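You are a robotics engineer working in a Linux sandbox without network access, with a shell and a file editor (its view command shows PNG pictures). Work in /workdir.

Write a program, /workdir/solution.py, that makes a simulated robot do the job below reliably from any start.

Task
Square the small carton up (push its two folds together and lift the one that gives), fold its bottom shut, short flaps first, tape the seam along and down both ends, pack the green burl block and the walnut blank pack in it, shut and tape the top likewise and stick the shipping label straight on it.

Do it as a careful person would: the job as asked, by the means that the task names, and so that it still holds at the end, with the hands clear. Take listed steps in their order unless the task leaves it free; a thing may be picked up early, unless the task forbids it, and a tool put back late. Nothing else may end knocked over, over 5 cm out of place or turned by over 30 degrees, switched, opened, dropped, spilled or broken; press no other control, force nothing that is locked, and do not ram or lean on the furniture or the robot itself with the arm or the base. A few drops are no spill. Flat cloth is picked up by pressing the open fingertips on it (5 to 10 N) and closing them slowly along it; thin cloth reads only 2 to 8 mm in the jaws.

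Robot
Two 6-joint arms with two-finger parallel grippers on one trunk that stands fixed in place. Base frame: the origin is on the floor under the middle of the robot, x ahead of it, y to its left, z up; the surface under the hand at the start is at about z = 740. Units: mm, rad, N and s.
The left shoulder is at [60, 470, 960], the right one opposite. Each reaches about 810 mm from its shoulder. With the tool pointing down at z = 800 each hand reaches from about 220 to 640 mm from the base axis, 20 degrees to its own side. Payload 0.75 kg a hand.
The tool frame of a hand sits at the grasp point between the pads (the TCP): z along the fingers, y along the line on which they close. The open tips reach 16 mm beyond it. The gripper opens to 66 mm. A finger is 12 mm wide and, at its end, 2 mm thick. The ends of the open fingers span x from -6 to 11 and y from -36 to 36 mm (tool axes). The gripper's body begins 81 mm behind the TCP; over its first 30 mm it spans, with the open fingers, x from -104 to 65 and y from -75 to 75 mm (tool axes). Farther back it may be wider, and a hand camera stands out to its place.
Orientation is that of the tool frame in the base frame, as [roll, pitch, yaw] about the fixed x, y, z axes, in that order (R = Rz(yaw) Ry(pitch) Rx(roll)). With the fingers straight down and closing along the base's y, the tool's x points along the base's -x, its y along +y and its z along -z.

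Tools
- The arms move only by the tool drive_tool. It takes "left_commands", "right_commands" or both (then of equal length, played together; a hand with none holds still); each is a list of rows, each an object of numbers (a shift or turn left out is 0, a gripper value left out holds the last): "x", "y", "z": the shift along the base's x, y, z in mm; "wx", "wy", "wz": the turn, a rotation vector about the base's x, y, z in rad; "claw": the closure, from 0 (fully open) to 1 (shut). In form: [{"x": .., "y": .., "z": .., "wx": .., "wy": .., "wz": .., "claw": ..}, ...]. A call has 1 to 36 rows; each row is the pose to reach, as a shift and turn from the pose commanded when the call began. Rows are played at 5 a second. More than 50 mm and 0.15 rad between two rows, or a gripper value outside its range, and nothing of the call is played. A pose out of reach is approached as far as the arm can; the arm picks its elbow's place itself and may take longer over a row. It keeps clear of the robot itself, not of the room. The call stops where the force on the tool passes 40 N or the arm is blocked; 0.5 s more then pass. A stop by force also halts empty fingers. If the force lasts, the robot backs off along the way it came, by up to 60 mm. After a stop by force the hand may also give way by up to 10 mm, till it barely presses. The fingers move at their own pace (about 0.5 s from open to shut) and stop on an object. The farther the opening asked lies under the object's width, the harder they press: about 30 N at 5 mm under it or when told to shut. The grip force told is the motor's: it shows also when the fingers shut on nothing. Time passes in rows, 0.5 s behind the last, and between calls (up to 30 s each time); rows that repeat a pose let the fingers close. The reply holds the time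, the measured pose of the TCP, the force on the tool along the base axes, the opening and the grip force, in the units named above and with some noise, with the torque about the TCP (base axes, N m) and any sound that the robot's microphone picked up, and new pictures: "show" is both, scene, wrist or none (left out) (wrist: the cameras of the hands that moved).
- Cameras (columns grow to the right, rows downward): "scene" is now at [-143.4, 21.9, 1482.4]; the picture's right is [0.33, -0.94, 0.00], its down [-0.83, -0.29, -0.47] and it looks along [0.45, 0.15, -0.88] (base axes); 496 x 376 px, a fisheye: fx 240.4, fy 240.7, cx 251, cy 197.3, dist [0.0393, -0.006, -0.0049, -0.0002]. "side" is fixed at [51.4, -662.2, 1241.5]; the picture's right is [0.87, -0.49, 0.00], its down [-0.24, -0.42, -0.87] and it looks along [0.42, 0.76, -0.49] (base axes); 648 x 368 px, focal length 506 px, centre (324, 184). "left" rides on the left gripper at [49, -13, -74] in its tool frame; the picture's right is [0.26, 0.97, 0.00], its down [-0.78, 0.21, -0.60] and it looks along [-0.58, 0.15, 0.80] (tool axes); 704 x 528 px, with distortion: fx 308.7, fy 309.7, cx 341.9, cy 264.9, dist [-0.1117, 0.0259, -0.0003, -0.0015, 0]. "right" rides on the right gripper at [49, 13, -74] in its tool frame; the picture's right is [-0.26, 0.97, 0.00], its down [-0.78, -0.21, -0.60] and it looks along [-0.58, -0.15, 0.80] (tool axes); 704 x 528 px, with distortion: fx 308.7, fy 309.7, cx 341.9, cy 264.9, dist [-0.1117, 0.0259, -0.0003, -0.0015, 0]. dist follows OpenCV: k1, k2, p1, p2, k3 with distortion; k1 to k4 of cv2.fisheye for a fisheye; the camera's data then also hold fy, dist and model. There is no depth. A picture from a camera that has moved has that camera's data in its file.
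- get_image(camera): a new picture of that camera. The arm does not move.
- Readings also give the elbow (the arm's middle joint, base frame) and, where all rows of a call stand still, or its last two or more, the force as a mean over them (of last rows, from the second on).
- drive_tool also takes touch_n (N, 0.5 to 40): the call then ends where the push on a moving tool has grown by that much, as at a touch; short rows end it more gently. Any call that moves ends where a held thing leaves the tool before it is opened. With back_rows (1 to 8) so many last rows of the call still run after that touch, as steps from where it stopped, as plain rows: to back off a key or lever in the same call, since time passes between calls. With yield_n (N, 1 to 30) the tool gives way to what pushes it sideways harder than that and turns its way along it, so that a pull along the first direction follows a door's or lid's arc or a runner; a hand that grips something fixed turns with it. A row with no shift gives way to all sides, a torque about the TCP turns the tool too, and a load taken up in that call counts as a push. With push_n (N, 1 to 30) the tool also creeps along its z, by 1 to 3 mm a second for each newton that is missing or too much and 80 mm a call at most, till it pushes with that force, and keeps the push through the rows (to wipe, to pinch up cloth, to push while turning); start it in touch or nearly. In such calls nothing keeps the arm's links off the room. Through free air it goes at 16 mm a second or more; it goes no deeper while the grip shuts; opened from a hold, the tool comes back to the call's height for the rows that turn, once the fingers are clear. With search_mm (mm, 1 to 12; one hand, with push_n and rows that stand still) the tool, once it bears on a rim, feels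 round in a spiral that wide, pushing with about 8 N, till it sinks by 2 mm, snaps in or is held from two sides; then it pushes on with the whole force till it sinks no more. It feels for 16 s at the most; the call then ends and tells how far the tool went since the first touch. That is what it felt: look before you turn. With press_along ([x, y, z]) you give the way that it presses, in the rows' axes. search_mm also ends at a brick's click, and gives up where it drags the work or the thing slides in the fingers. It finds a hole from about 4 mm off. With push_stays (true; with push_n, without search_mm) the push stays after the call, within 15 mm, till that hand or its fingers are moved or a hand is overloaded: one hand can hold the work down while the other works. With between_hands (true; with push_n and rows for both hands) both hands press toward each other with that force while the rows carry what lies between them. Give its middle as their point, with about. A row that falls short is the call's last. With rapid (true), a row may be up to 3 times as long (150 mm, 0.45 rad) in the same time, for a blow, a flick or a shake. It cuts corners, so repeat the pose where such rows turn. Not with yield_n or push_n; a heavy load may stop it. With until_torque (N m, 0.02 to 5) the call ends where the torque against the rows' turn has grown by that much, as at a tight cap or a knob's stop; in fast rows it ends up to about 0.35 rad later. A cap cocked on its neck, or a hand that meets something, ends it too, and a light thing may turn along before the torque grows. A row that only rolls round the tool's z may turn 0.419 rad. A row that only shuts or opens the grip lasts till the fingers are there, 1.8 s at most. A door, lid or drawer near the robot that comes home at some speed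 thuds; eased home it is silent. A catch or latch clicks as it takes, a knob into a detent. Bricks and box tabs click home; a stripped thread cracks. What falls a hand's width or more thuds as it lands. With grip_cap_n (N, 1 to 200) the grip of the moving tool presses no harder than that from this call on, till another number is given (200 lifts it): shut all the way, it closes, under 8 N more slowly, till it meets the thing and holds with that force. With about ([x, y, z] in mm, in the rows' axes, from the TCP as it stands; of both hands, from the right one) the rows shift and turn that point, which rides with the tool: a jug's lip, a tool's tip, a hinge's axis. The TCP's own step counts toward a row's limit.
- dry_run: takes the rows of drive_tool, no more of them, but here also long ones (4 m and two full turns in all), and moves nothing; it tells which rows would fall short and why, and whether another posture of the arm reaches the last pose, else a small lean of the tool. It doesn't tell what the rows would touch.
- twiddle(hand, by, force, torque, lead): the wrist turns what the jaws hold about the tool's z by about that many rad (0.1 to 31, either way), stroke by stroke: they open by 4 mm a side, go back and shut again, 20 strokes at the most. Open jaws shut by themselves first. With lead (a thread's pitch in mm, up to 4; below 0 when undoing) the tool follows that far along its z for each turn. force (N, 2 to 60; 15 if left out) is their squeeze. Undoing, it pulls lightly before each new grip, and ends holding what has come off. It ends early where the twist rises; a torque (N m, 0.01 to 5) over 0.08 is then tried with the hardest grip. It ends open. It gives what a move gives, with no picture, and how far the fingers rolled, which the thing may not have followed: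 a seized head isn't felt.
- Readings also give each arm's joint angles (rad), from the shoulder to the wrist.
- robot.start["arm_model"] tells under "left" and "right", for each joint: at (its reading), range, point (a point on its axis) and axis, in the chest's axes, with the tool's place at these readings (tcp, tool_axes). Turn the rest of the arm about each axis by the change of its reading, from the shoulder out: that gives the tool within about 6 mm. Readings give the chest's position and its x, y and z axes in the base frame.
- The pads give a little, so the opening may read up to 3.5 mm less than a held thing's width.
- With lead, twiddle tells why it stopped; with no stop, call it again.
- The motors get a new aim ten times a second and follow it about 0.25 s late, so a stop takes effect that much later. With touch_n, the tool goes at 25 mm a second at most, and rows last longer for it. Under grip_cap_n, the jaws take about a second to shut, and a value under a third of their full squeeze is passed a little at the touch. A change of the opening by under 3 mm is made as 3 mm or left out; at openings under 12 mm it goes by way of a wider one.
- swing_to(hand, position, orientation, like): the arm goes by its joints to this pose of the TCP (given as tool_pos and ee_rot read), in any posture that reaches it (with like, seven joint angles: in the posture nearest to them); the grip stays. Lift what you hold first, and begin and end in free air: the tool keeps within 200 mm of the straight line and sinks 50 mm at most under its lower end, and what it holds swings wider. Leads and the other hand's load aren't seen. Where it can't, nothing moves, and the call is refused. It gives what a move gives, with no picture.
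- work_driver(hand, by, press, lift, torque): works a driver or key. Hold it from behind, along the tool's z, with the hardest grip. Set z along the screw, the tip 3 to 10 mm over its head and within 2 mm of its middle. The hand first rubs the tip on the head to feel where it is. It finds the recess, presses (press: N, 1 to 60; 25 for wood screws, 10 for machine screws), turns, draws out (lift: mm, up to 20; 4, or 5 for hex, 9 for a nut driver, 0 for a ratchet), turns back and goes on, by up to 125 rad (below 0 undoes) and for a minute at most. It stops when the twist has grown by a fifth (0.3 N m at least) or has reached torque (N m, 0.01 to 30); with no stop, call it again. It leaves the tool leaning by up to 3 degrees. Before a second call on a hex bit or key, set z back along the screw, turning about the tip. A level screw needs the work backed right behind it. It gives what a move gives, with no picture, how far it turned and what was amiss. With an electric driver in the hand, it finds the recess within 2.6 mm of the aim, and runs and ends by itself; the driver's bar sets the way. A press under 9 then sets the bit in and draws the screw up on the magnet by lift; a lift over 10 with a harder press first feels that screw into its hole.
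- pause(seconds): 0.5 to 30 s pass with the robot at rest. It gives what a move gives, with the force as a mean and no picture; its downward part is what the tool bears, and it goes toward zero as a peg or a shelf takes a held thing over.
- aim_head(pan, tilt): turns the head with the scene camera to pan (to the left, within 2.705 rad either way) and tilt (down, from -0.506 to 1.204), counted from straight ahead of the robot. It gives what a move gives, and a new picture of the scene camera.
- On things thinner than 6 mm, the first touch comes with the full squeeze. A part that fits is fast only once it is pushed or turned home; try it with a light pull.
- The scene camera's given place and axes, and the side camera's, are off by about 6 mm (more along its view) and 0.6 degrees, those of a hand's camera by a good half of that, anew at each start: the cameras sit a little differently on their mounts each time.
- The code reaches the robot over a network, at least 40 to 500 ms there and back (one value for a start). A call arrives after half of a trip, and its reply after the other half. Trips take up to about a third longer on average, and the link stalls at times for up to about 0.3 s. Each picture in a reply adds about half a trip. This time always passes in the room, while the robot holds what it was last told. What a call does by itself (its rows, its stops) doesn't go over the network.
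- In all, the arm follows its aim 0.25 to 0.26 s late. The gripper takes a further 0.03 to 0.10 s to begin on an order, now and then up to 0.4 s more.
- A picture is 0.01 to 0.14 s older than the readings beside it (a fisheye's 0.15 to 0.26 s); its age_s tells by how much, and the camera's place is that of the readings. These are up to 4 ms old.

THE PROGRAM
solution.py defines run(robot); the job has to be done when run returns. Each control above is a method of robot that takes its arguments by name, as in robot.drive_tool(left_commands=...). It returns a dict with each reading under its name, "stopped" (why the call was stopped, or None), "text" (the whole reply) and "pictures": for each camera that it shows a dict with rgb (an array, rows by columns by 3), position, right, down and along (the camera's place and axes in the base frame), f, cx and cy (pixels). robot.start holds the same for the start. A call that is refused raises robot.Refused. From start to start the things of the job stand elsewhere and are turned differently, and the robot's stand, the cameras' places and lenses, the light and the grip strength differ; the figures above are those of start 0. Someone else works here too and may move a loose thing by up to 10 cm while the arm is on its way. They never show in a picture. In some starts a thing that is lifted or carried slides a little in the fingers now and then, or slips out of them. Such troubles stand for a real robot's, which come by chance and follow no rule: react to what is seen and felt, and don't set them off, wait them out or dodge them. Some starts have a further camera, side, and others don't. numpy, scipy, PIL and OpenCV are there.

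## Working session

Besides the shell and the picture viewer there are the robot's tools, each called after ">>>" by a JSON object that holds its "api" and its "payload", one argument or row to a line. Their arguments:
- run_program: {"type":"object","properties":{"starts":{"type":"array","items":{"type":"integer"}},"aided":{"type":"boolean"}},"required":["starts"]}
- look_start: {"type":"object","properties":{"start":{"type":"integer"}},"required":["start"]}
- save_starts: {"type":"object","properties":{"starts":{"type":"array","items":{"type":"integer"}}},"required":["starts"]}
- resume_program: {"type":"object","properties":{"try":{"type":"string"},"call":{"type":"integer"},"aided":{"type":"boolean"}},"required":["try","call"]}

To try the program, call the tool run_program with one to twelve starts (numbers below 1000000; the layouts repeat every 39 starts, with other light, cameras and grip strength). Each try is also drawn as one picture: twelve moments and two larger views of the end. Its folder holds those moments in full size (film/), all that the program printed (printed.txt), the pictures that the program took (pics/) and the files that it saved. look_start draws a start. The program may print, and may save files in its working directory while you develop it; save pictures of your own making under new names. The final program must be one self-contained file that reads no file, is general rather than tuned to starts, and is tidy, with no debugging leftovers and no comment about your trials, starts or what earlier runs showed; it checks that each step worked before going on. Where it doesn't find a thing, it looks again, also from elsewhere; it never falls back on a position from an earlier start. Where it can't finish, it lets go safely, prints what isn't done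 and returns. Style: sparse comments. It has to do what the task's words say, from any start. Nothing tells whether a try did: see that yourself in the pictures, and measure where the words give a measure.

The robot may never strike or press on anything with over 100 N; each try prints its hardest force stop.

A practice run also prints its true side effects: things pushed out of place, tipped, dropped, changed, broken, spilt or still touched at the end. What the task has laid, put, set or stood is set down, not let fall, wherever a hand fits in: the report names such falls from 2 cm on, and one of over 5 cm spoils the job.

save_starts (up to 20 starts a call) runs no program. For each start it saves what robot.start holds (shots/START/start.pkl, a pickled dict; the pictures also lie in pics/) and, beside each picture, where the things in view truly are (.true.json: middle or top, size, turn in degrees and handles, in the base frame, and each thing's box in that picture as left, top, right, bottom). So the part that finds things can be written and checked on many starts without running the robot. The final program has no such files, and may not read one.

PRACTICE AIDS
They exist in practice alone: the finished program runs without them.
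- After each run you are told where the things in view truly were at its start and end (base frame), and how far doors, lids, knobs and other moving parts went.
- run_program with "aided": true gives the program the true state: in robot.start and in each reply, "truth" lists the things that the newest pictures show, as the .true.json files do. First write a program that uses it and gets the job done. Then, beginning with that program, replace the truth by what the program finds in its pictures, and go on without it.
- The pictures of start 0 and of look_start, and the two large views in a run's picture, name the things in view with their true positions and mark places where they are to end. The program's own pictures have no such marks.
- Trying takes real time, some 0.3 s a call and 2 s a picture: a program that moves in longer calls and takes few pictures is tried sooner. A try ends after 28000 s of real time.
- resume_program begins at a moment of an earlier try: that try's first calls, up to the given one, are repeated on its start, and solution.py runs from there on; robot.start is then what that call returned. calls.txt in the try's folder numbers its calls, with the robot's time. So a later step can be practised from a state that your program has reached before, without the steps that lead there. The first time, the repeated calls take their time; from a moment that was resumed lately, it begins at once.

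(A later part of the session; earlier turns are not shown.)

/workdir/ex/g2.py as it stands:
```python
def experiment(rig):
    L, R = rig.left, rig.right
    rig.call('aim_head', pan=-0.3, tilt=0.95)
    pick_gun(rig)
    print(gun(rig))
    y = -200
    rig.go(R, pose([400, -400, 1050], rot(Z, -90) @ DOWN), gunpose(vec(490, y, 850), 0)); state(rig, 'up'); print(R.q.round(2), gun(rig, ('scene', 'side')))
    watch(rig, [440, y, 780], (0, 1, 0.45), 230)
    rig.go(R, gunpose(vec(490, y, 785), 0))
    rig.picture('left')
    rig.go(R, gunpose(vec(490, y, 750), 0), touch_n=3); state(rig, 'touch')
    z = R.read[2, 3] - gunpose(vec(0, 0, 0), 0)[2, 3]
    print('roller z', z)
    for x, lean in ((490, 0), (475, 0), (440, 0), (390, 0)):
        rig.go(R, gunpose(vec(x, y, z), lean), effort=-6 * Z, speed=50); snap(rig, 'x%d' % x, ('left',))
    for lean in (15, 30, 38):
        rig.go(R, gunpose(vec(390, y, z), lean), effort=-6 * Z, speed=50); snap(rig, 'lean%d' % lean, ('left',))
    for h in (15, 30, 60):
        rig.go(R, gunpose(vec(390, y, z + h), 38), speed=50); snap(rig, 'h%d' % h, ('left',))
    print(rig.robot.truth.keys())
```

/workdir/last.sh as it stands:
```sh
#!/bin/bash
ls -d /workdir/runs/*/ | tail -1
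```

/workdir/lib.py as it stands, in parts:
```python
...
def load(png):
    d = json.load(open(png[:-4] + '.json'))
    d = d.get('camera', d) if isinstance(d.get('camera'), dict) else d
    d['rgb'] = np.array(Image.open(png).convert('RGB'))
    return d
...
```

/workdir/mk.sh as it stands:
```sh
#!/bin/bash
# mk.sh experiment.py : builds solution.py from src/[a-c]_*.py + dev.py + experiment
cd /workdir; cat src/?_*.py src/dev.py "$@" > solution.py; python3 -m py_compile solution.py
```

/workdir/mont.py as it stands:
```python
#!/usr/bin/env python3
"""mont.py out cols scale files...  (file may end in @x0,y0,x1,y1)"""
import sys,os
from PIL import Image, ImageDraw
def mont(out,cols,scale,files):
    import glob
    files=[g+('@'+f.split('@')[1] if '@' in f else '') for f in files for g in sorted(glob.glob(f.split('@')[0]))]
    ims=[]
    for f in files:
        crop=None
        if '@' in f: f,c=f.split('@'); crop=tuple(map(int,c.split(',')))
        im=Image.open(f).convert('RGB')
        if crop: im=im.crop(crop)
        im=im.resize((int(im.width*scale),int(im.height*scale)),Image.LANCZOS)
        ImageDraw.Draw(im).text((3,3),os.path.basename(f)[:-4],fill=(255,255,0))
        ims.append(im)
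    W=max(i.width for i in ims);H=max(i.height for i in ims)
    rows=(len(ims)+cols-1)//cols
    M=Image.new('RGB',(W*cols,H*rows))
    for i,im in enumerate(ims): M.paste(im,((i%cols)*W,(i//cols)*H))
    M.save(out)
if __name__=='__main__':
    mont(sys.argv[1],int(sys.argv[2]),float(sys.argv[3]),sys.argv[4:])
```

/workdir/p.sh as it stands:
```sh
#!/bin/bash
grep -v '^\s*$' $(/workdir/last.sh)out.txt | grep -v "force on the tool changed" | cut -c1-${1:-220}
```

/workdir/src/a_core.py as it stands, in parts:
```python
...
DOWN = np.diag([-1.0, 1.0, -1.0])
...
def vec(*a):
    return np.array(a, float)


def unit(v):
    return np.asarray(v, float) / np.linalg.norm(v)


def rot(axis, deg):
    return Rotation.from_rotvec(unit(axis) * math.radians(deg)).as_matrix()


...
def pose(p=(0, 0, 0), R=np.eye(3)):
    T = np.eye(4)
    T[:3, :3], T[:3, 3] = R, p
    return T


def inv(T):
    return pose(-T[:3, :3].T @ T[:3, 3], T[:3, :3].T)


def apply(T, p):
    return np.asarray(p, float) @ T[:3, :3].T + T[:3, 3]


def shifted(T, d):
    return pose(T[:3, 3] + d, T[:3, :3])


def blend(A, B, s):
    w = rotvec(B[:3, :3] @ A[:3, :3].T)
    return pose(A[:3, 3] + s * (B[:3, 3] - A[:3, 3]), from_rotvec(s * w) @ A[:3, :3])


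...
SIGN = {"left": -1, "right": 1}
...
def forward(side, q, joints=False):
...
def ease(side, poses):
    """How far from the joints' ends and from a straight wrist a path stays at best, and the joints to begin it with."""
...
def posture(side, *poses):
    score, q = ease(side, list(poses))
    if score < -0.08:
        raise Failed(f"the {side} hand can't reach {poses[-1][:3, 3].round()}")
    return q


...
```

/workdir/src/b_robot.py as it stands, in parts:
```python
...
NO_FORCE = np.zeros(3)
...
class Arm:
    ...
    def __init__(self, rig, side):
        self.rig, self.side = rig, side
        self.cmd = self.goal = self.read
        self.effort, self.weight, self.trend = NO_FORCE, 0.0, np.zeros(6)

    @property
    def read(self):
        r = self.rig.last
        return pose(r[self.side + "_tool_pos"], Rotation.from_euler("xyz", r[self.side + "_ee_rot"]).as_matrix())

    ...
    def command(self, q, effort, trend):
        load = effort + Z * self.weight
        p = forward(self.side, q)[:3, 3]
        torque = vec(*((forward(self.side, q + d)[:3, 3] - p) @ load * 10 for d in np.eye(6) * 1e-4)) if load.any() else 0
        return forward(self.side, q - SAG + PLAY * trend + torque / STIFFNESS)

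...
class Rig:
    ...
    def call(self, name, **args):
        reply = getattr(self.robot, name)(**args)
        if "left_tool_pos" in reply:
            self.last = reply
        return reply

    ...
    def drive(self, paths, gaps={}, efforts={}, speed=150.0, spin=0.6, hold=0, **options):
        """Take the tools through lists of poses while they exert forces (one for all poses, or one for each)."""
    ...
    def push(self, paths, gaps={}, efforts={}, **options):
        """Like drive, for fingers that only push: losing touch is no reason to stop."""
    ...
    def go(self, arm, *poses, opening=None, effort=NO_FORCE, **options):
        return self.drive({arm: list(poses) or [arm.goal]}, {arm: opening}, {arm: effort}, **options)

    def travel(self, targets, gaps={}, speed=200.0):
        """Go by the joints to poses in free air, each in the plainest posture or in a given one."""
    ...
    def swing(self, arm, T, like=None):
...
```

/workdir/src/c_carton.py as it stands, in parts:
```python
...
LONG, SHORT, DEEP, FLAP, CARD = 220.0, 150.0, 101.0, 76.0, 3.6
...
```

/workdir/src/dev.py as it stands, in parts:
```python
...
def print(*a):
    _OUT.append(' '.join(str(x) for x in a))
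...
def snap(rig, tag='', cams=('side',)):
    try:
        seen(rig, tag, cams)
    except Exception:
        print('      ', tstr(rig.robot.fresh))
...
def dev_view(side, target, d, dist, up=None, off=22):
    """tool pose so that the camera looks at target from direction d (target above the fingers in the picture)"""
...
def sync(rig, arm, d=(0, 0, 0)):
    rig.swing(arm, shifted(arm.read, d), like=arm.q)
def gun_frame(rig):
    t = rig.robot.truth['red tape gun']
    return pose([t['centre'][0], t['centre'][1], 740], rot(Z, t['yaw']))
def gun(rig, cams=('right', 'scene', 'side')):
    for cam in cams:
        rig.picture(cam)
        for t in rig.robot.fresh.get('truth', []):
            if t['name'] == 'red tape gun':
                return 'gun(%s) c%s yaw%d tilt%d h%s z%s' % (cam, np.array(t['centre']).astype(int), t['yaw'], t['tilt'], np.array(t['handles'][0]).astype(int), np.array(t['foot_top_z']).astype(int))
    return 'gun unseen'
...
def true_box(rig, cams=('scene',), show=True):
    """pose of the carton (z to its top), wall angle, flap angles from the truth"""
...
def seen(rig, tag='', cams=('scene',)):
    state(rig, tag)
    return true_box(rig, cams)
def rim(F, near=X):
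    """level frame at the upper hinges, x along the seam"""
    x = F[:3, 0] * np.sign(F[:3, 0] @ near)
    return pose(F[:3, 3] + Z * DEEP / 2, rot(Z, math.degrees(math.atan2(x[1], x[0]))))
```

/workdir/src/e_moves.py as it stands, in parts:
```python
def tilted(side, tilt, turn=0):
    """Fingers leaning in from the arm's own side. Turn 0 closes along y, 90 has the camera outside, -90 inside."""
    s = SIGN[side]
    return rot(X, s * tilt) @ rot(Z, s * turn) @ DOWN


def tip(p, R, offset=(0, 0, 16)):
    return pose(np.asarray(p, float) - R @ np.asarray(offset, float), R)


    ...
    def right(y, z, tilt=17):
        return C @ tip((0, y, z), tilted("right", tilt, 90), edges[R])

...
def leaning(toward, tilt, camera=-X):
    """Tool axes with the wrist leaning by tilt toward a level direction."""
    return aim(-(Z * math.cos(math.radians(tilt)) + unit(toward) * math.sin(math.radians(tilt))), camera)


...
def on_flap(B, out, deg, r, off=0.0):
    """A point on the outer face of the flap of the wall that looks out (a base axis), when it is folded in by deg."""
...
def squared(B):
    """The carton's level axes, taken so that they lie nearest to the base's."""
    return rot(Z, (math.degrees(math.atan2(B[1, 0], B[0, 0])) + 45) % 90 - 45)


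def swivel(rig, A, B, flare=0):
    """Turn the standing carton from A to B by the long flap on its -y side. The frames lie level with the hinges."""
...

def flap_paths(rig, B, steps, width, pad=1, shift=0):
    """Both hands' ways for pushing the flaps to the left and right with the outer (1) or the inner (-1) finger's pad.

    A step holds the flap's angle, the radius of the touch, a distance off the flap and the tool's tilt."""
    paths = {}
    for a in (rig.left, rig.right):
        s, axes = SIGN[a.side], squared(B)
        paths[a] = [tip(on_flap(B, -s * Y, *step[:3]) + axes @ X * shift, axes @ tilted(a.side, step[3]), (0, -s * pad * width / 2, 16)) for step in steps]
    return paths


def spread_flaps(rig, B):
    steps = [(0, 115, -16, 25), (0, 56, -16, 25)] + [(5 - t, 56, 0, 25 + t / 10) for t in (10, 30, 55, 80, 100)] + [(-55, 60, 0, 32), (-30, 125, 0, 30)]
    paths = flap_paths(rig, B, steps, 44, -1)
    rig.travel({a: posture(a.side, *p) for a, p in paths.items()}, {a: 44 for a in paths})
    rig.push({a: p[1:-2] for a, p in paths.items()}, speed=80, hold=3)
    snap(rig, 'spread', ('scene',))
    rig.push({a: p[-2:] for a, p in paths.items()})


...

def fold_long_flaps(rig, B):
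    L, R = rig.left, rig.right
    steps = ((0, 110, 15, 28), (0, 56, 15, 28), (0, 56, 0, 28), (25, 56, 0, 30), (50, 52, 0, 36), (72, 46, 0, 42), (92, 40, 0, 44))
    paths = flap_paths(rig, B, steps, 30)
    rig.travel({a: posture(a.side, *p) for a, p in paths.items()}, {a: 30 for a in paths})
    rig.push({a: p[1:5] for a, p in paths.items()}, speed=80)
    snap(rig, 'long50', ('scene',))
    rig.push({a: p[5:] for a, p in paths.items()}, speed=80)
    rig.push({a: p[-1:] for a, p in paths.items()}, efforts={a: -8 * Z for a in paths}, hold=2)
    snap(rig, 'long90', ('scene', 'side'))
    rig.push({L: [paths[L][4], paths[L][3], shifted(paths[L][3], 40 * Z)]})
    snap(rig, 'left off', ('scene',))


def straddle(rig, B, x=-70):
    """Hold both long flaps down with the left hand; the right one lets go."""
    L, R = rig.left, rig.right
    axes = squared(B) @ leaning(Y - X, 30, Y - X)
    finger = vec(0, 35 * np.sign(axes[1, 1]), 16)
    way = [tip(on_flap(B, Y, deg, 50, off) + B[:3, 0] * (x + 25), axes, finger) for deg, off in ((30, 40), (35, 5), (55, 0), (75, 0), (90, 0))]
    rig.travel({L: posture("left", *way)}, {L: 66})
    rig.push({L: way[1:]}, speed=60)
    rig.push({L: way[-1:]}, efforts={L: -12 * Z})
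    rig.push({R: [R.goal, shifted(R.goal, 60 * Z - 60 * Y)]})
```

```bash
cd /workdir; python3 - <<'EOF'
s=open('src/b_robot.py').read()
s=s.replace("""        self.effort, self.weight, self.trend = NO_FORCE, 0.0, np.zeros(6)
""","""        self.effort, self.trend = NO_FORCE, np.zeros(6)
        self.carry()

    def carry(self, weight=0.0, middle=(0, 0, 0), point=(0, 0, 0)):
        \"\"\"What the hand holds: its weight and middle, and the point where efforts act (tool frame).\"\"\"
        self.weight, self.points = weight, np.array([middle, point], float)
""")
s=s.replace("""        load = effort + Z * self.weight
        p = forward(self.side, q)[:3, 3]
        torque = vec(*((forward(self.side, q + d)[:3, 3] - p) @ load * 10 for d in np.eye(6) * 1e-4)) if load.any() else 0
""","""        loads, torque = np.array([Z * self.weight, effort]), 0
        if loads.any():
            p = apply(forward(self.side, q), self.points)
            torque = vec(*(np.sum((apply(forward(self.side, q + d), self.points) - p) * loads) * 10 for d in np.eye(6) * 1e-4))
""")
open('src/b_robot.py','w').write(s)
s=open('src/e_moves.py').read()
i=s.index('def flap_paths'); j=s.index('def spread_flaps')
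s=s[:i]+'''def flap_paths(rig, B, steps, width, pad=1, shift=0):
    """Both hands' ways for pushing the flaps to the left and right with the outer (1) or the inner (-1) finger's pad.

    A step holds the flap's angle, the radius of the touch, a distance off the flap and the tool's tilt."""
    paths, axes = {}, squared(B)
    for a in (rig.left, rig.right):
        s = SIGN[a.side]
        for slant in (0, 10, 20, 30):
            paths[a] = [tip(on_flap(B, -s * Y, *step[:3]) + axes @ X * shift, axes @ tilted(a.side, step[3]) @ rot(Y, -slant), (0, -s * pad * width / 2, 16))
                        for step in steps]
            if ease(a.side, paths[a])[0] > 0.2:
                break
    return paths


'''+s[j:]
i=s.index('def straddle')
s=s[:i]+'''def straddle(rig, B, x=-68):
    """Hold both long flaps down with the left hand; the right one lets go."""
    L, R = rig.left, rig.right
    toward = rot(Z, -20) @ -X
    axes = squared(B) @ leaning(toward, 28, toward)
    finger = vec(0, 35 * np.sign(axes[:, 1] @ B[:3, 1]), 16)
    way = [tip(on_flap(B, Y, deg, r, off) + B[:3, 0] * (x + 12), axes, finger) for deg, r, off in ((30, 50, 40), (35, 50, 5), (55, 47, 0), (75, 44, 0), (90, 42, 0))]
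    rig.push({L: [L.goal, shifted(L.goal, 35 * Z + 20 * B[:3, 1]), shifted(L.goal, 85 * Z + 25 * B[:3, 1])]})
    rig.travel({L: posture("left", *way)}, {L: 66})
    rig.push({L: way[1:]}, speed=60)
    rig.push({L: way[-1:]}, efforts={L: -14 * Z})
    rig.push({R: [R.goal, shifted(R.goal, 60 * Z - 60 * B[:3, 1])]})


ROLLER, ROLLER_R = vec(141.5, -50.5, 29), 12.0
GUN_GRIP = pose((-38, -17, 33), rot(Y, -45) @ rot(Z, 180) @ DOWN)


def turn_gun(rig, A, B):
    R, G = rig.right, pose((-40, -17, 33), DOWN)
    way = [shifted(A @ G, 80 * Z), A @ G] + [shifted(blend(A @ G, B @ G, s), 4 * Z) for s in np.linspace(0, 1, 7)] + [B @ G, shifted(B @ G, 80 * Z)]
    rig.travel({R: posture("right", shifted(way[0], 60 * Z), *way)}, {R: 50})
    rig.go(R, *way[:2])
    rig.go(R, opening=0, hold=4, grip_cap_n=200)
    rig.go(R, *way[2:-1], effort=2 * Z)
    rig.go(R, opening=50, hold=2)
    rig.go(R, way[-1])


def raising(A, G):
    """The hand's way from the lying gun to the hanging one. The nose stays on the table while it would else sink in the jaws."""
    nose, way = apply(A, (150, -17, 0)), []
    for deg in np.linspace(0, 90, 10):
        W = pose(nose, rot(A[:3, 1], deg)) @ pose(-nose) @ A @ G
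        way.append(shifted(W, ((A @ G)[:3, 3] - W[:3, 3]) * (0.7, 0.7, 0) + Z * max(deg - 55, 0) * 1.5))
    return way


def take_gun(rig, A):
    R, way = rig.right, raising(A, GUN_GRIP)
    rig.travel({R: posture("right", shifted(way[0], 80 * Z), *way)}, {R: 50})
    rig.go(R, way[0])
    rig.go(R, opening=0, hold=4, grip_cap_n=200)
    R.carry(3)
    rig.go(R, *way[1:7], speed=100)
    R.carry(5, *apply(inv(GUN_GRIP), [(20, 0, 29), ROLLER]))
    rig.go(R, *way[7:], shifted(way[-1], 130 * Z))


def gun_at(B, G, x, z, lean, y=0.0):
    """The tool's pose with the gun's roller at x, y, z over the shut carton and its handle leaning toward the far end."""
    axes = rot(Y, lean) @ np.column_stack([-Z, X, -Y])
    return B @ pose(vec(x, y, z + CARD) - axes @ ROLLER, axes) @ G
'''
s=s.replace('''    rig.push({L: [paths[L][4], paths[L][3], shifted(paths[L][3], 40 * Z)]})
    snap(rig, 'left off', ('scene',))
''','').replace('''def fold_long_flaps(rig, B):
    L, R = rig.left, rig.right
''','''def fold_long_flaps(rig, B):
''')
open('src/e_moves.py','w').write(s)
EOF
cat > ex/gunlib.py <<'EOF'
def watch(rig, target, d, dist, off=20, side='left'):
    b = dev_view(side, target, d, dist, off=off)
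    rig.swing(getattr(rig, side), b[1], like=b[2])
def grip_true(rig):
    t = rig.robot.truth['red tape gun']
    c, h = np.array(t['centre'], float), np.array(t['handles'][0], float)
    Rm = Rotation.align_vectors([unit(h - c), -rig.right.read[:3, 1]], [unit(vec(-94, -17, 0)), Y], weights=[10, 1])[0].as_matrix()
    G = pose(c - Rm @ vec(0, 0, 29), Rm)
    return G, inv(G) @ rig.right.read
def gsnap(rig, tag, cams=('scene',)):
    F, ang = true_box(rig, cams, show=False)
    B = rim(F)
    G, rel = grip_true(rig)
    W = inv(B) @ G
    R = rig.right
    r = rig.last
    print('[%d] %s: box %s %.1f | roller %s lean %.0f roll %.0f | grip %s phi %.0f pry %.0f g%.1f | e%s F%s M%s' % (rig.robot.n, tag, B[:2, 3].round().astype(int), math.degrees(math.atan2(B[1, 0], B[0, 0])),
        (apply(W, ROLLER) - CARD * Z).round().astype(int), math.degrees(math.atan2(-W[0, 0], -W[2, 0])), math.degrees(math.asin(W[1, 0])), rel[:3, 3].round().astype(int), math.degrees(math.atan2(rel[0, 2], -rel[2, 2])),
        math.degrees(math.asin(rel[0, 1])), R.opening, (B[:3, :3].T @ (R.read[:3, 3] - R.goal[:3, 3])).round().astype(int), (B[:3, :3].T @ R.force).round().astype(int), (B[:3, :3].T @ r['right_moment'] * 100).round().astype(int)))
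    return B, rel
def holding(rig):
    rig.right.carry(5, *apply(inv(GUN_GRIP), [(20, 0, 29), ROLLER]))
def adopt(arm, effort):
    arm.cmd = arm.command(arm.q, effort, 0); arm.effort = effort
EOF
cat > ex/i8.py <<'EOF'
def experiment(rig):
    L, R = rig.left, rig.right
    sync(rig, L); sync(rig, R)
    rig.drive({L: [shifted(L.goal, 40 * Z), shifted(L.goal, 160 * Y + 60 * Z)], R: [shifted(R.goal, 40 * Z), shifted(R.goal, 80 * Z - 100 * Y)]})
    rig.call('aim_head', pan=-0.4, tilt=0.85)
    F, ang = seen(rig, 'stood')
    turn_gun(rig, gun_frame(rig), pose((440, -540, 740), rot(Z, -125)))
    rig.go(R, shifted(R.goal, 180 * Z))
    A = rim(F, -Y)
    swivel(rig, A, pose((375, -100, A[2, 3]), rot(Z, -25)))
    F, ang = seen(rig, 'yawed')
    fold_long_flaps(rig, rim(F))
    F, ang = true_box(rig)
    straddle(rig, rim(F))
    F, ang = seen(rig, 'straddled')
    print(gun(rig, ('scene',)))
    take_gun(rig, gun_frame(rig))
    B, G = gsnap(rig, 'raised')
    rig.go(R, gun_at(B, G, 135, 35, 5))
    B, G = gsnap(rig, 'above', ('scene', 'left', 'side'))
EOF
./mk.sh ex/gunlib.py ex/i8.py
```

```text
(no output)
```

>>> {"api": "resume_program", "payload": {
  "try": "047_start32",
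  "call": 98,
  "aided": true
}}

```text
start 32: the program ran to its end; ended at 184 s after 5 calls; force stops 0; side effects: none; picture: runs/055_start32/film.png
truly, at the start (base frame, mm): small carton middle [417.0, -20.0, 742.0], turned -84.0 degrees; green burl block middle [390.0, 190.0, 757.0], turned -5.0 degrees; small carton inside top [373.0, -24.0, 818.0], turned -84.0 degrees; walnut blank pack middle [404.0, 340.0, 751.0], turned 96.0 degrees; shipping label middle [584.0, 305.0, 815.0], turned -118.0 degrees; small carton front bottom flap middle [329.0, -29.0, 742.0], turned to 0.0 degrees (shut 90.0, open 0.0); small carton left bottom flap middle [329.0, 6.0, 748.0], turned to 0.0 degrees (shut 90.0, open 0.0); small carton back bottom flap middle [345.0, -178.0, 751.0], turned to 0.0 degrees (shut 90.0, open 0.0); small carton left wall middle [413.0, 15.0, 748.0], turned to 2.0 degrees (shut 90.0, open 0.0); maple pen blank middle [397.0, 465.0, 785.0], turned -90.0 degrees; small carton back wall middle [433.0, -169.0, 751.0], turned to 178.0 degrees (shut 90.0, open 0.0); maple pen blank middle [397.0, 510.0, 785.0], turned -90.0 degrees; label feeder middle [607.0, 292.0, 777.0], turned -118.0 degrees; blue sealing ring middle [331.0, 481.0, 767.0], turned -90.0 degrees; small carton left top flap middle [498.0, 24.0, 748.0], turned to 0.0 degrees (shut 90.0, open 0.0); small carton front top flap middle [505.0, -10.0, 742.0], turned to 0.0 degrees (shut 90.0, open 0.0)
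truly, at the end (base frame, mm): small carton middle [304.0, -88.0, 866.0], turned -95.0 degrees; green burl block middle [390.0, 190.0, 757.0], turned -5.0 degrees; small carton inside top [380.0, -94.0, 911.0], turned -95.0 degrees; walnut blank pack middle [404.0, 340.0, 751.0], turned 96.0 degrees; shipping label middle [584.0, 305.0, 815.0], turned -118.0 degrees; small carton right bottom flap middle [375.0, -171.0, 911.0], turned to 93.5 degrees (shut 90.0, open 0.0); small carton left bottom flap middle [384.0, -24.0, 912.0], turned to 92.1 degrees (shut 90.0, open 0.0); small carton left wall middle [389.0, 14.0, 866.0], turned to 87.4 degrees (shut 90.0, open 0.0); small carton back bottom flap middle [456.0, -107.0, 955.0], turned to 0.0 degrees (shut 90.0, open 0.0); small carton right wall middle [371.0, -209.0, 866.0], turned to 87.4 degrees (shut 90.0, open 0.0); small carton front bottom flap middle [304.0, -88.0, 955.0], turned to 0.1 degrees (shut 90.0, open 0.0); small carton back wall middle [456.0, -107.0, 866.0], turned to 92.6 degrees (shut 90.0, open 0.0); small carton left top flap middle [389.0, 14.0, 782.0], turned to 0.0 degrees (shut 90.0, open 0.0); small carton right top flap middle [371.0, -208.0, 782.0], turned to 0.2 degrees (shut 90.0, open 0.0); small carton back top flap middle [456.0, -107.0, 778.0], turned to -0.6 degrees (shut 90.0, open 0.0); small carton front top flap middle [305.0, -88.0, 778.0], turned to 1.7 degrees (shut 90.0, open 0.0)
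truly, parts that move: small carton front bottom flap turns from 90 (shut) to 0 (open) degrees: 0 at the start, 0 to 0.1 on the way, 0.1 at the end; small carton left bottom flap turns from 90 (shut) to 0 (open) degrees: 0 at the start, 0 to 92.1 on the way, 92.1 at the end; small carton back bottom flap turns from 90 (shut) to 0 (open) degrees: 0 at the start, 0 to 0 on the way, 0 at the end; small carton left wall turns from 90 (shut) to 0 (open) degrees: 2 at the start, 2 to 87.4 on the way, 87.4 at the end; small carton back wall turns from 90 (shut) to 0 (open) degrees: 178 at the start, 92.6 to 178 on the way, 92.6 at the end; small carton left top flap turns from 90 (shut) to 0 (open) degrees: 0 at the start, 0 to 0 on the way, 0 at the end; small carton front top flap turns from 90 (shut) to 0 (open) degrees: 0 at the start, 0 to 1.7 on the way, 1.7 at the end; small carton right bottom flap turns from 90 (shut) to 0 (open) degrees: 93.5 at the start, 93.5 to 93.5 on the way, 93.5 at the end
```

```bash
cd /workdir; ./p.sh; ls runs/055*/pics/*.png | tail -4; tail -1 runs/055*/calls.txt
```

```text
[4 t=183] stood | L p[ 397  121 1030] e[ 3  1 -7] F[ 2 -3  1] g36 | R p[ 381 -256 1065] e[-1  1 -1] F[3 1 1] g36
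      box [380 -97 866] x [  8 100   0] z [   0    0 -100] ang 87.4 bot 0 92 0 94 top 2 0 -1 0 n12 res 1.6
Traceback (most recent call last):
  File "solution.py", line 734, in run
    experiment(rig)
    ~~~~~~~~~~^^^^^
  File "solution.py", line 840, in experiment
    turn_gun(rig, gun_frame(rig), pose((440, -540, 740), rot(Z, -125)))
                  ~~~~~~~~~^^^^^
  File "solution.py", line 770, in gun_frame
    t = rig.robot.truth['red tape gun']
        ~~~~~~~~~~~~~~~^^^^^^^^^^^^^^^^
KeyError: 'red tape gun'
runs/055_start32/pics/130_scene.png
runs/055_start32/pics/134_scene.png
runs/055_start32/pics/135_scene.png
103 183.6 s get_image
```

```bash
cd /workdir; python3 - <<'EOF'
s=open('ex/i8.py').read()
s=s.replace("    turn_gun(rig, gun_frame","    rig.go(R, pose((480, -520, 960), DOWN))\n    print(gun(rig))\n    turn_gun(rig, gun_frame").replace("gun(rig, ('scene',))","gun(rig, ('scene', 'side'))")
open('ex/i8.py','w').write(s)
EOF
./mk.sh ex/gunlib.py ex/i8.py
cat > t3.py <<'EOF'
for f in ('a_core','c_carton','e_moves'): exec(open('src/%s.py'%f).read())
np.set_printoptions(precision=2, suppress=True, linewidth=200)
B=pose((385,-100,917),rot(Z,-25))
for yaw in (-100,-125,-150):
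    way=raising(pose((440, -540, 740), rot(Z, yaw)),GUN_GRIP)
    G=GUN_GRIP
    full=[shifted(way[0],80*Z)]+way+[shifted(way[-1],130*Z),gun_at(B,G,135,35,5),gun_at(B,G,126,-55,12),gun_at(B,G,0,12,10),gun_at(B,G,-132,6,-62),gun_at(B,G,-126,-55,-62)]
    print(yaw, ease('right',way), ease('right',full))
EOF
python3 t3.py
```

```text
-100 (np.float64(0.2846441752247057), array([ 0.27,  0.67,  1.84, -0.77,  1.16, -0.61])) (np.float64(0.2855547462495543), array([ 0.27,  0.48,  1.85, -0.72,  1.31, -0.75]))
-125 (np.float64(0.2895334725588025), array([ 0.18,  0.82,  1.51, -0.52,  1.45, -0.54])) (np.float64(0.28961989034195496), array([ 0.18,  0.65,  1.52, -0.52,  1.59, -0.62]))
-150 (np.float64(0.2534169699089624), array([ 0.07,  0.96,  1.21, -0.32,  1.7 , -0.38])) (np.float64(0.25322792757202855), array([ 0.07,  0.81,  1.21, -0.33,  1.84, -0.43]))
```

>>> {"api": "resume_program", "payload": {
  "try": "047_start32",
  "call": 98,
  "aided": true
}}

```text
start 32: the program ran to its end; ended at 261 s after 48 calls; force stops 0; side effects: ship carton back bottom is still touched; ship carton front bottom is still touched; ship gun is still touched; picture: runs/056_start32/film.png
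truly, at the start (base frame, mm): small carton middle [417.0, -20.0, 742.0], turned -84.0 degrees; green burl block middle [390.0, 190.0, 757.0], turned -5.0 degrees; small carton inside top [373.0, -24.0, 818.0], turned -84.0 degrees; walnut blank pack middle [404.0, 340.0, 751.0], turned 96.0 degrees; shipping label middle [584.0, 305.0, 815.0], turned -118.0 degrees; small carton front bottom flap middle [329.0, -29.0, 742.0], turned to 0.0 degrees (shut 90.0, open 0.0); small carton left bottom flap middle [329.0, 6.0, 748.0], turned to 0.0 degrees (shut 90.0, open 0.0); small carton back bottom flap middle [345.0, -178.0, 751.0], turned to 0.0 degrees (shut 90.0, open 0.0); small carton left wall middle [413.0, 15.0, 748.0], turned to 2.0 degrees (shut 90.0, open 0.0); maple pen blank middle [397.0, 465.0, 785.0], turned -90.0 degrees; small carton back wall middle [433.0, -169.0, 751.0], turned to 178.0 degrees (shut 90.0, open 0.0); maple pen blank middle [397.0, 510.0, 785.0], turned -90.0 degrees; label feeder middle [607.0, 292.0, 777.0], turned -118.0 degrees; blue sealing ring middle [331.0, 481.0, 767.0], turned -90.0 degrees; small carton left top flap middle [498.0, 24.0, 748.0], turned to 0.0 degrees (shut 90.0, open 0.0); small carton front top flap middle [505.0, -10.0, 742.0], turned to 0.0 degrees (shut 90.0, open 0.0)
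truly, at the end (base frame, mm): small carton middle [354.0, -166.0, 866.0], turned -32.0 degrees; green burl block middle [390.0, 190.0, 757.0], turned -5.0 degrees; small carton inside top [394.0, -101.0, 911.0], turned -32.0 degrees; walnut blank pack middle [404.0, 340.0, 751.0], turned 96.0 degrees; shipping label middle [584.0, 305.0, 815.0], turned -118.0 degrees; small carton left bottom flap middle [332.0, -62.0, 913.0], turned to 90.0 degrees (shut 90.0, open 0.0); red tape gun middle [563.0, -198.0, 1094.0], turned 130.0 degrees; small carton left wall middle [299.0, -42.0, 866.0], turned to 90.0 degrees (shut 90.0, open 0.0); small carton back bottom flap middle [414.0, -68.0, 917.0], turned to 90.3 degrees (shut 90.0, open 0.0); small carton front bottom flap middle [374.0, -134.0, 917.0], turned to 90.1 degrees (shut 90.0, open 0.0); small carton back wall middle [434.0, -35.0, 866.0], turned to 90.0 degrees (shut 90.0, open 0.0); small carton right bottom flap middle [457.0, -140.0, 913.0], turned to 90.0 degrees (shut 90.0, open 0.0); small carton left top flap middle [299.0, -42.0, 781.0], turned to 0.0 degrees (shut 90.0, open 0.0); small carton back top flap middle [436.0, -34.0, 778.0], turned to -3.2 degrees (shut 90.0, open 0.0); small carton front top flap middle [356.0, -163.0, 778.0], turned to 5.3 degrees (shut 90.0, open 0.0); small carton right wall middle [490.0, -160.0, 866.0], turned to 90.0 degrees (shut 90.0, open 0.0)
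truly, parts that move: small carton front bottom flap turns from 90 (shut) to 0 (open) degrees: 0 at the start, -1.2 to 90.3 on the way, 90.1 at the end; small carton left bottom flap turns from 90 (shut) to 0 (open) degrees: 0 at the start, 0 to 92.1 on the way, 90 at the end; small carton back bottom flap turns from 90 (shut) to 0 (open) degrees: 0 at the start, 0 to 90.3 on the way, 90.3 at the end; small carton left wall turns from 90 (shut) to 0 (open) degrees: 2 at the start, 2 to 90.2 on the way, 90 at the end; small carton back wall turns from 90 (shut) to 0 (open) degrees: 178 at the start, 89.8 to 178 on the way, 90 at the end; small carton left top flap turns from 90 (shut) to 0 (open) degrees: 0 at the start, 0 to 0 on the way, 0 at the end; small carton front top flap turns from 90 (shut) to 0 (open) degrees: 0 at the start, 0 to 5.3 on the way, 5.3 at the end; small carton right bottom flap turns from 90 (shut) to 0 (open) degrees: 93.5 at the start, 86.5 to 93.5 on the way, 90 at the end
```

```bash
cd /workdir; ./p.sh; ls runs/056*/pics/*.png | tail -4; tail -1 runs/056*/calls.txt
```

```text
[4 t=183] stood | L p[ 397  121 1031] e[ 3  1 -6] F[ 2 -3  1] g36 | R p[ 381 -257 1065] e[-1  0 -1] F[2 2 1] g36
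      box [380 -97 866] x [  8 100   0] z [   0    0 -100] ang 87.4 bot 0 92 0 94 top 2 0 -1 0 n12 res 1.6
gun(right) c[ 510 -426  769] yaw36 tilt0 h[ 444 -495  769] z[740 798]
[17 t=213] gripped | L p[ 397  122 1031] e[ 3  1 -6] F[ 3 -2  1] g36 | R p[304 -89 966] e[ 1  2 -3] F[ 0 -1  0] g3
      box [378 -98 866] x [ 10 100   0] z [   0    0 -100] ang 87.4 bot -1 86 0 88 top 1 0 -1 0 n12 res 1.8
[21 t=220] yawed | L p[ 397  122 1031] e[ 3  1 -6] F[ 3 -2  0] g36 | R p[ 345 -170 1024] e[ 2 -1 -4] F[ 0  0 -2] g50
      box [ 389 -101  866] x [-89  45   0] z [   0    0 -100] ang 87.4 bot -1 85 0 88 top 1 0 -0 0 n12 res 1.8
[24 t=226] long50 | L p[418 -56 978] e[19 12  4] F[1 6 7] g30 | R p[ 377 -135  979] e[ 4 -3  5] F[-2 -3  6] g30
      box [398 -98 866] x [-85  52   0] z [   0    0 -100] ang 89.0 bot 40 87 35 87 top 2 0 -1 0 n12 res 1.7
[27 t=229] long90 | L p[405 -68 937] e[ 5  0 -3] F[ 1 -3 11] g28 | R p[ 376 -130  939] e[ 4  2 -1] F[3 4 8] g29
      box [ 396 -100  866] x [-85  52   0] z [   0    0 -100] ang 89.1 bot 90 90 90 90 top 4 0 -3 0 n12 res 1.4
      box [ 396 -100  866] x [-85  52   0] z [   0    0 -100] ang 89.1 bot 90 90 90 90 top 4 0 -3 0 n12 res 1.4
[35 t=240] straddled | L p[336 -59 936] e[2 0 2] F[-1  4 23] g66 | R p[ 342 -184 1000] e[ 1 -1 -1] F[2 2 0] g30
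      box [ 394 -101  866] x [-85  52   0] z [   0    0 -100] ang 90.1 bot 90 90 90 90 top 5 0 -3 0 n12 res 1.6
gun unseen
[44] raised: box [ 394 -101] -31.6 | roller [ 219 -389    6] lean 0 roll -3 | grip [-40 -18  24] phi 43 pry -0 g21.8 | e[ 0 -3 -4] F[ 1  0 -6] M[ 3  8 -3]
[48] above: box [ 394 -101] -31.7 | roller [133   9  38] lean 5 roll 1 | grip [-36 -16  29] phi 45 pry -0 g21.8 | e[-2 -1 -1] F[-3 -4 -6] M[-1  6  0]
runs/056_start32/pics/177_scene.png
runs/056_start32/pics/179_scene.png
runs/056_start32/pics/180_left.png
runs/056_start32/pics/181_side.png
146 261.0 s get_image
```

```bash
cd /workdir
cat > ex/i9.py <<'EOF'
def experiment(rig):
    L, R = rig.left, rig.right
    holding(rig)
    sync(rig, R)
    adopt(L, -14 * Z)
    B, G = gsnap(rig, 'above', ('scene', 'side'))
    ex = B[:3, 0]
    P = lambda x, z, lean: gun_at(B, G, x, z, lean)
    N = 7
    rig.go(R, P(142, -10, 12), P(134, -55, 12), speed=100)
    gsnap(rig, 'off wall')
    rig.go(R, P(126, -55, 12), speed=30)
    rig.go(R, effort=-N * ex)
    gsnap(rig, 'pressed')
    rig.go(R, P(126, -20, 12), effort=-N * ex, speed=30)
    gsnap(rig, 'wall')
    rig.go(R, P(124, 22, 10), effort=-N * ex, speed=30)
    gsnap(rig, 'over', ('scene', 'left'))
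    rig.drive({R: [P(108, 20, 10), P(104, 12, 10)]}, efforts={R: [-2 * ex, -N * Z - 2 * ex]}, speed=30)
    gsnap(rig, 'on top')
    rig.go(R, P(10, 12, 10), effort=-N * Z - 2 * ex, speed=50)
    B1, G1 = gsnap(rig, 'half', ('scene', 'left', 'side'))
    side = tip(apply(B1, (0, 58, CARD)), tilted('left', 42, -90))
    rig.go(L, L.goal, shifted(L.goal, 25 * Z + 10 * Y - 15 * ex))
    rig.go(L, shifted(side, 40 * Z + 25 * Y - 50 * ex), opening=40)
    rig.go(L, shifted(side, 10 * Z), side, speed=60)
    rig.go(L, effort=-14 * Z)
    gsnap(rig, 'left aside', ('scene', 'side'))
    rig.drive({R: [P(-95, 12, 5)]}, efforts={R: -N * Z - 2 * ex}, speed=50)
    gsnap(rig, 'near end', ('scene',))
    rig.drive({R: [P(-108, 12, -25), P(-122, 10, -50), P(-134, 4, -62)]}, efforts={R: [-N * Z - 2 * ex, -4 * Z - 2 * ex, -2 * Z]}, speed=30)
    gsnap(rig, 'corner', ('scene', 'side'))
    rig.drive({R: [P(-127, -8, -62), P(-126, -55, -62)]}, efforts={R: N * ex - 2 * Z}, speed=30)
    gsnap(rig, 'near wall', ('scene', 'side'))
EOF
./mk.sh ex/gunlib.py ex/i9.py
```

```text
(no output)
```

>>> {"api": "resume_program", "payload": {
  "try": "056_start32",
  "call": 146,
  "aided": true
}}

```text
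start 32: the program ran to its end; ended at 310 s after 34 calls; force stops 0; side effects: ship carton back bottom is still touched; ship gun is still touched; picture: runs/057_start32/film.png
truly, at the start (base frame, mm): small carton middle [417.0, -20.0, 742.0], turned -84.0 degrees; green burl block middle [390.0, 190.0, 757.0], turned -5.0 degrees; small carton inside top [373.0, -24.0, 818.0], turned -84.0 degrees; walnut blank pack middle [404.0, 340.0, 751.0], turned 96.0 degrees; shipping label middle [584.0, 305.0, 815.0], turned -118.0 degrees; small carton front bottom flap middle [329.0, -29.0, 742.0], turned to 0.0 degrees (shut 90.0, open 0.0); small carton left bottom flap middle [329.0, 6.0, 748.0], turned to 0.0 degrees (shut 90.0, open 0.0); small carton back bottom flap middle [345.0, -178.0, 751.0], turned to 0.0 degrees (shut 90.0, open 0.0); small carton left wall middle [413.0, 15.0, 748.0], turned to 2.0 degrees (shut 90.0, open 0.0); maple pen blank middle [397.0, 465.0, 785.0], turned -90.0 degrees; small carton back wall middle [433.0, -169.0, 751.0], turned to 178.0 degrees (shut 90.0, open 0.0); maple pen blank middle [397.0, 510.0, 785.0], turned -90.0 degrees; label feeder middle [607.0, 292.0, 777.0], turned -118.0 degrees; blue sealing ring middle [331.0, 481.0, 767.0], turned -90.0 degrees; small carton left top flap middle [498.0, 24.0, 748.0], turned to 0.0 degrees (shut 90.0, open 0.0); small carton front top flap middle [505.0, -10.0, 742.0], turned to 0.0 degrees (shut 90.0, open 0.0)
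truly, at the end (base frame, mm): small carton middle [353.0, -162.0, 866.0], turned -31.0 degrees; green burl block middle [390.0, 190.0, 757.0], turned -5.0 degrees; small carton inside top [393.0, -96.0, 911.0], turned -31.0 degrees; walnut blank pack middle [404.0, 340.0, 751.0], turned 96.0 degrees; shipping label middle [584.0, 305.0, 815.0], turned -118.0 degrees; small carton back bottom flap middle [413.0, -63.0, 917.0], turned to 90.3 degrees (shut 90.0, open 0.0); small carton back wall middle [432.0, -30.0, 866.0], turned to 90.1 degrees (shut 90.0, open 0.0); red tape gun middle [206.0, 18.0, 965.0], turned -32.0 degrees; small carton left bottom flap middle [330.0, -58.0, 913.0], turned to 90.0 degrees (shut 90.0, open 0.0); small carton right bottom flap middle [456.0, -134.0, 913.0], turned to 90.0 degrees (shut 90.0, open 0.0); small carton front bottom flap middle [373.0, -129.0, 917.0], turned to 90.3 degrees (shut 90.0, open 0.0); small carton left wall middle [297.0, -39.0, 866.0], turned to 89.9 degrees (shut 90.0, open 0.0); small carton right wall middle [489.0, -154.0, 866.0], turned to 89.9 degrees (shut 90.0, open 0.0); small carton back top flap middle [433.0, -29.0, 778.0], turned to -1.9 degrees (shut 90.0, open 0.0); small carton left top flap middle [297.0, -39.0, 782.0], turned to 0.0 degrees (shut 90.0, open 0.0); small carton front top flap middle [354.0, -161.0, 778.0], turned to 2.7 degrees (shut 90.0, open 0.0)
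truly, parts that move: small carton front bottom flap turns from 90 (shut) to 0 (open) degrees: 0 at the start, -1.2 to 90.3 on the way, 90.3 at the end; small carton left bottom flap turns from 90 (shut) to 0 (open) degrees: 0 at the start, 0 to 92.1 on the way, 90 at the end; small carton back bottom flap turns from 90 (shut) to 0 (open) degrees: 0 at the start, 0 to 90.3 on the way, 90.3 at the end; small carton left wall turns from 90 (shut) to 0 (open) degrees: 2 at the start, 2 to 90.2 on the way, 89.9 at the end; small carton back wall turns from 90 (shut) to 0 (open) degrees: 178 at the start, 89.8 to 178 on the way, 90.1 at the end; small carton left top flap turns from 90 (shut) to 0 (open) degrees: 0 at the start, 0 to 0 on the way, 0 at the end; small carton front top flap turns from 90 (shut) to 0 (open) degrees: 0 at the start, 0 to 5.3 on the way, 2.7 at the end; small carton right bottom flap turns from 90 (shut) to 0 (open) degrees: 93.5 at the start, 86.5 to 93.5 on the way, 90 at the end
```

```bash
cd /workdir; ./p.sh; ls runs/057*/pics/*.png | tail -17 | xargs -n1 basename | tr '\n' ' '; tail -1 runs/057*/calls.txt
```

```text
[3] above: box [ 394 -101] -31.6 | roller [132  11  30] lean 5 roll 2 | grip [-43 -15  28] phi 45 pry -0 g21.8 | e[0 0 0] F[-1 -2 -6] M[ 0  6 -5]
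[5] off wall: box [ 394 -101] -31.7 | roller [138  -1 -55] lean 12 roll -0 | grip [-45 -16  27] phi 45 pry -0 g21.8 | e[ 3 -1  2] F[ 1  1 -4] M[-5  6 -1]
[8] pressed: box [ 394 -101] -31.7 | roller [125  -1 -67] lean 11 roll -2 | grip [-45 -16  27] phi 44 pry -3 g22.1 | e[-4  4 -8] F[ 6  1 -5] M[  4 -77   8]
  [9] heard: rip
[10] wall: box [ 394 -101] -31.7 | roller [126   0 -37] lean 10 roll -1 | grip [-45 -15  27] phi 46 pry -5 g22.3 | e[ -6   3 -13] F[ 4  0 -6] M[  7 -76   5]
  [11] heard: rip
[13] over: box [ 394 -101] -31.6 | roller [89  9 16] lean 13 roll -1 | grip [-45 -15  28] phi 46 pry -0 g21.8 | e[-24  12  -8] F[-1  0 -5] M[ 5  1 -1]
  [14] heard: rip
[15] on top: box [ 394 -101] -31.6 | roller [94  5 11] lean 12 roll 0 | grip [-44 -15  28] phi 45 pry 1 g21.8 | e[-4  4 -2] F[3 3 6] M[-11  47   1]
  [16] heard: rip, rip
[19] half: box [ 394 -101] -31.6 | roller [ 1  3 10] lean 12 roll 0 | grip [-45 -15  29] phi 46 pry 2 g22.0 | e[-2  2 -3] F[2 2 3] M[ 4 39  3]
  [20] heard: rip
  [23] heard: rip
[25] left aside: box [393 -96] -30.8 | roller [ 0 -1 10] lean 13 roll -0 | grip [-44 -15  28] phi 45 pry 2 g22.0 | e[-5  3 -4] F[1 2 2] M[ 7 39 -1]
  [26] heard: rip, rip
[27] near end: box [393 -96] -30.8 | roller [-114   -2    9] lean 8 roll -0 | grip [-44 -11  29] phi 46 pry 2 g22.0 | e[-8  1 -6] F[ 0  1 -1] M[12 37  1]
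[31] corner: box [393 -96] -30.9 | roller [-148    1  -13] lean -57 roll 0 | grip [-37 -11  28] phi 47 pry 3 g22.0 | e[ 0 -1 -5] F[ 2 -3 -4] M[-3 34  0]
[34] near wall: box [393 -96] -30.9 | roller [-123    0  -71] lean -59 roll -1 | grip [-38  -8  28] phi 47 pry 3 g22.0 | e[13  2 -5] F[-4  0 -2] M[-2 75 -3]
188_side.png 190_scene.png 193_scene.png 195_scene.png 197_scene.png 198_left.png 200_scene.png 202_scene.png 203_left.png 204_side.png 209_scene.png 210_side.png 212_scene.png 215_scene.png 216_side.png 218_scene.png 219_side.png 180 309.7 s get_image
```

```bash
cd /workdir
python3 mont.py v/a.png 3 1.0 "runs/057*/pics/198_left.png" "runs/057*/pics/203_left.png" "runs/057*/pics/218_scene.png"; python3 mont.py v/b.png 3 2.2 "runs/057*/pics/210_side.png@330,60,600,300" "runs/057*/pics/216_side.png@330,60,600,300" "runs/057*/pics/219_side.png@330,60,600,300"; python3 -c "
from PIL import Image
a,b=Image.open('v/a.png'),Image.open('v/b.png')
m=Image.new('RGB',(max(a.width,b.width),a.height+b.height)); m.paste(a,(0,0)); m.paste(b,(0,a.height)); m.resize((m.width*4//5,m.height*4//5)).save('v/a.png')"
```

```text
(no output)
```

View /workdir/v/a.png

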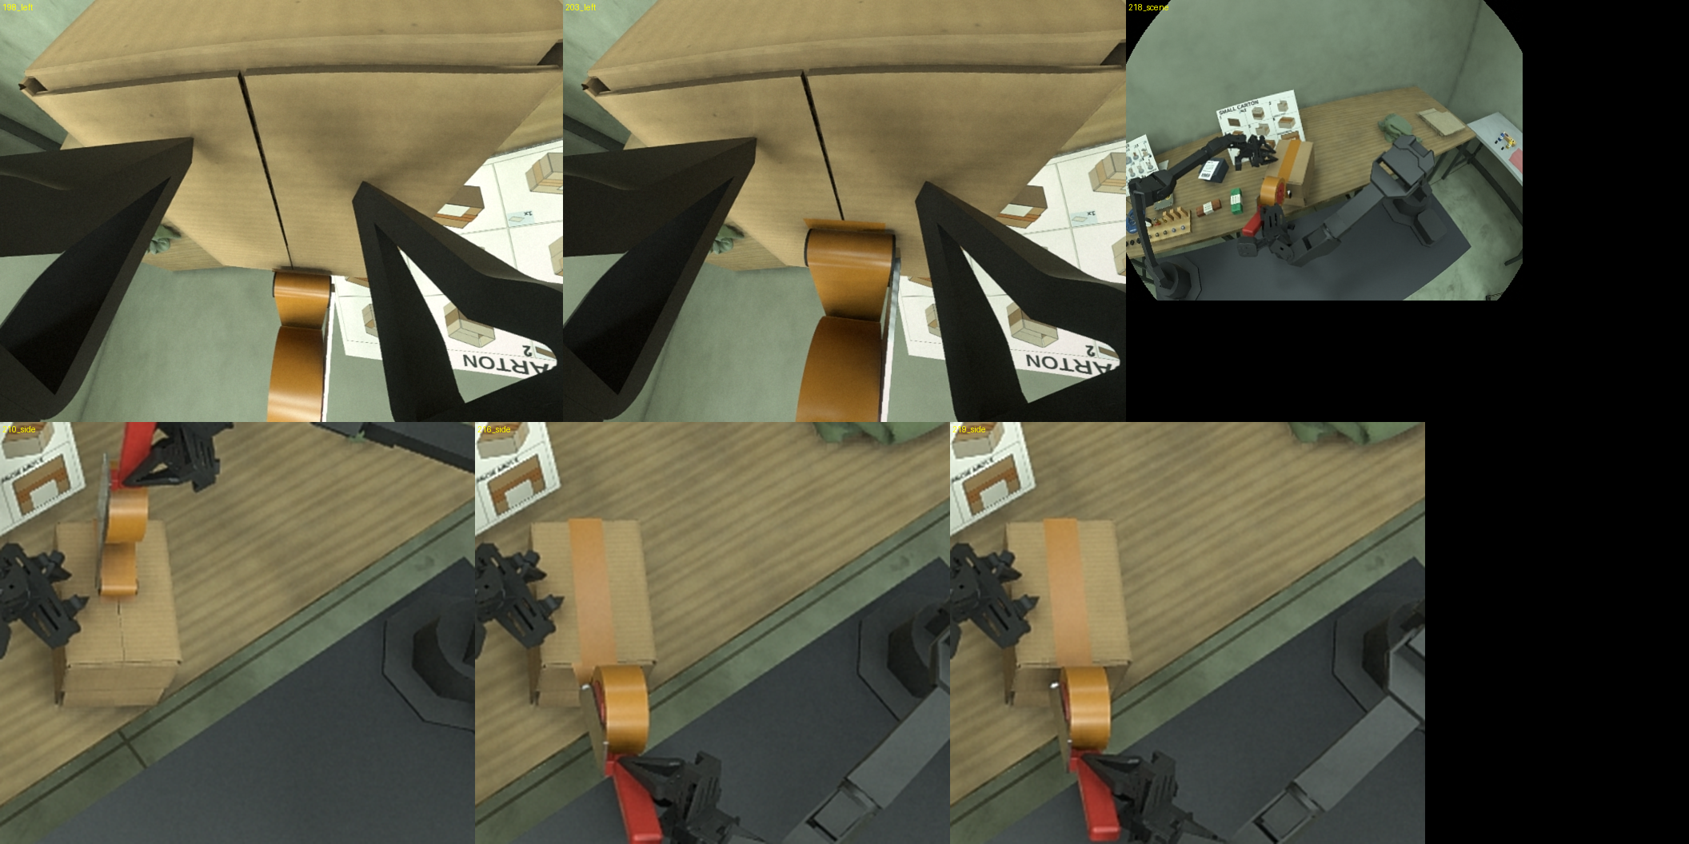

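```bash
cd /workdir; cat > ex/j1.py <<'EOF'
def experiment(rig):
    L, R = rig.left, rig.right
    holding(rig)
    adopt(L, -14 * Z)
    B, G = gsnap(rig, 'above', ('scene', 'side'))
    ex = B[:3, 0]
    sync(rig, R)
    P = lambda x, z, lean: gun_at(B, G, x, z, lean)
    rig.go(R, P(-126, -66, -59), effort=6 * ex)
    for lean in (-50, -42, -34, -26):
        rig.go(R, P(-126 - max(lean + 44, 0) * 0.5, -66, lean), effort=6 * ex, speed=30, spin=0.3)
        gsnap(rig, 'tilt %d' % lean)
    rig.go(R, P(-135, -80, -26), effort=6 * ex, speed=30)
    gsnap(rig, 'pull')
    rig.go(R, P(-175, -70, -26), speed=40)
    gsnap(rig, 'away', ('scene', 'side'))
    rig.go(L, L.goal, shifted(L.goal, 50 * Z + 60 * Y))
    gsnap(rig, 'left off', ('scene', 'side'))
    watch(rig, apply(B, (-120, 0, -40)), B[:3, :3] @ vec(-0.25, 1, 0.45), 190)
    gsnap(rig, 'watch', ('scene', 'left'))
EOF
./mk.sh ex/gunlib.py ex/j1.py
```

```text
(no output)
```

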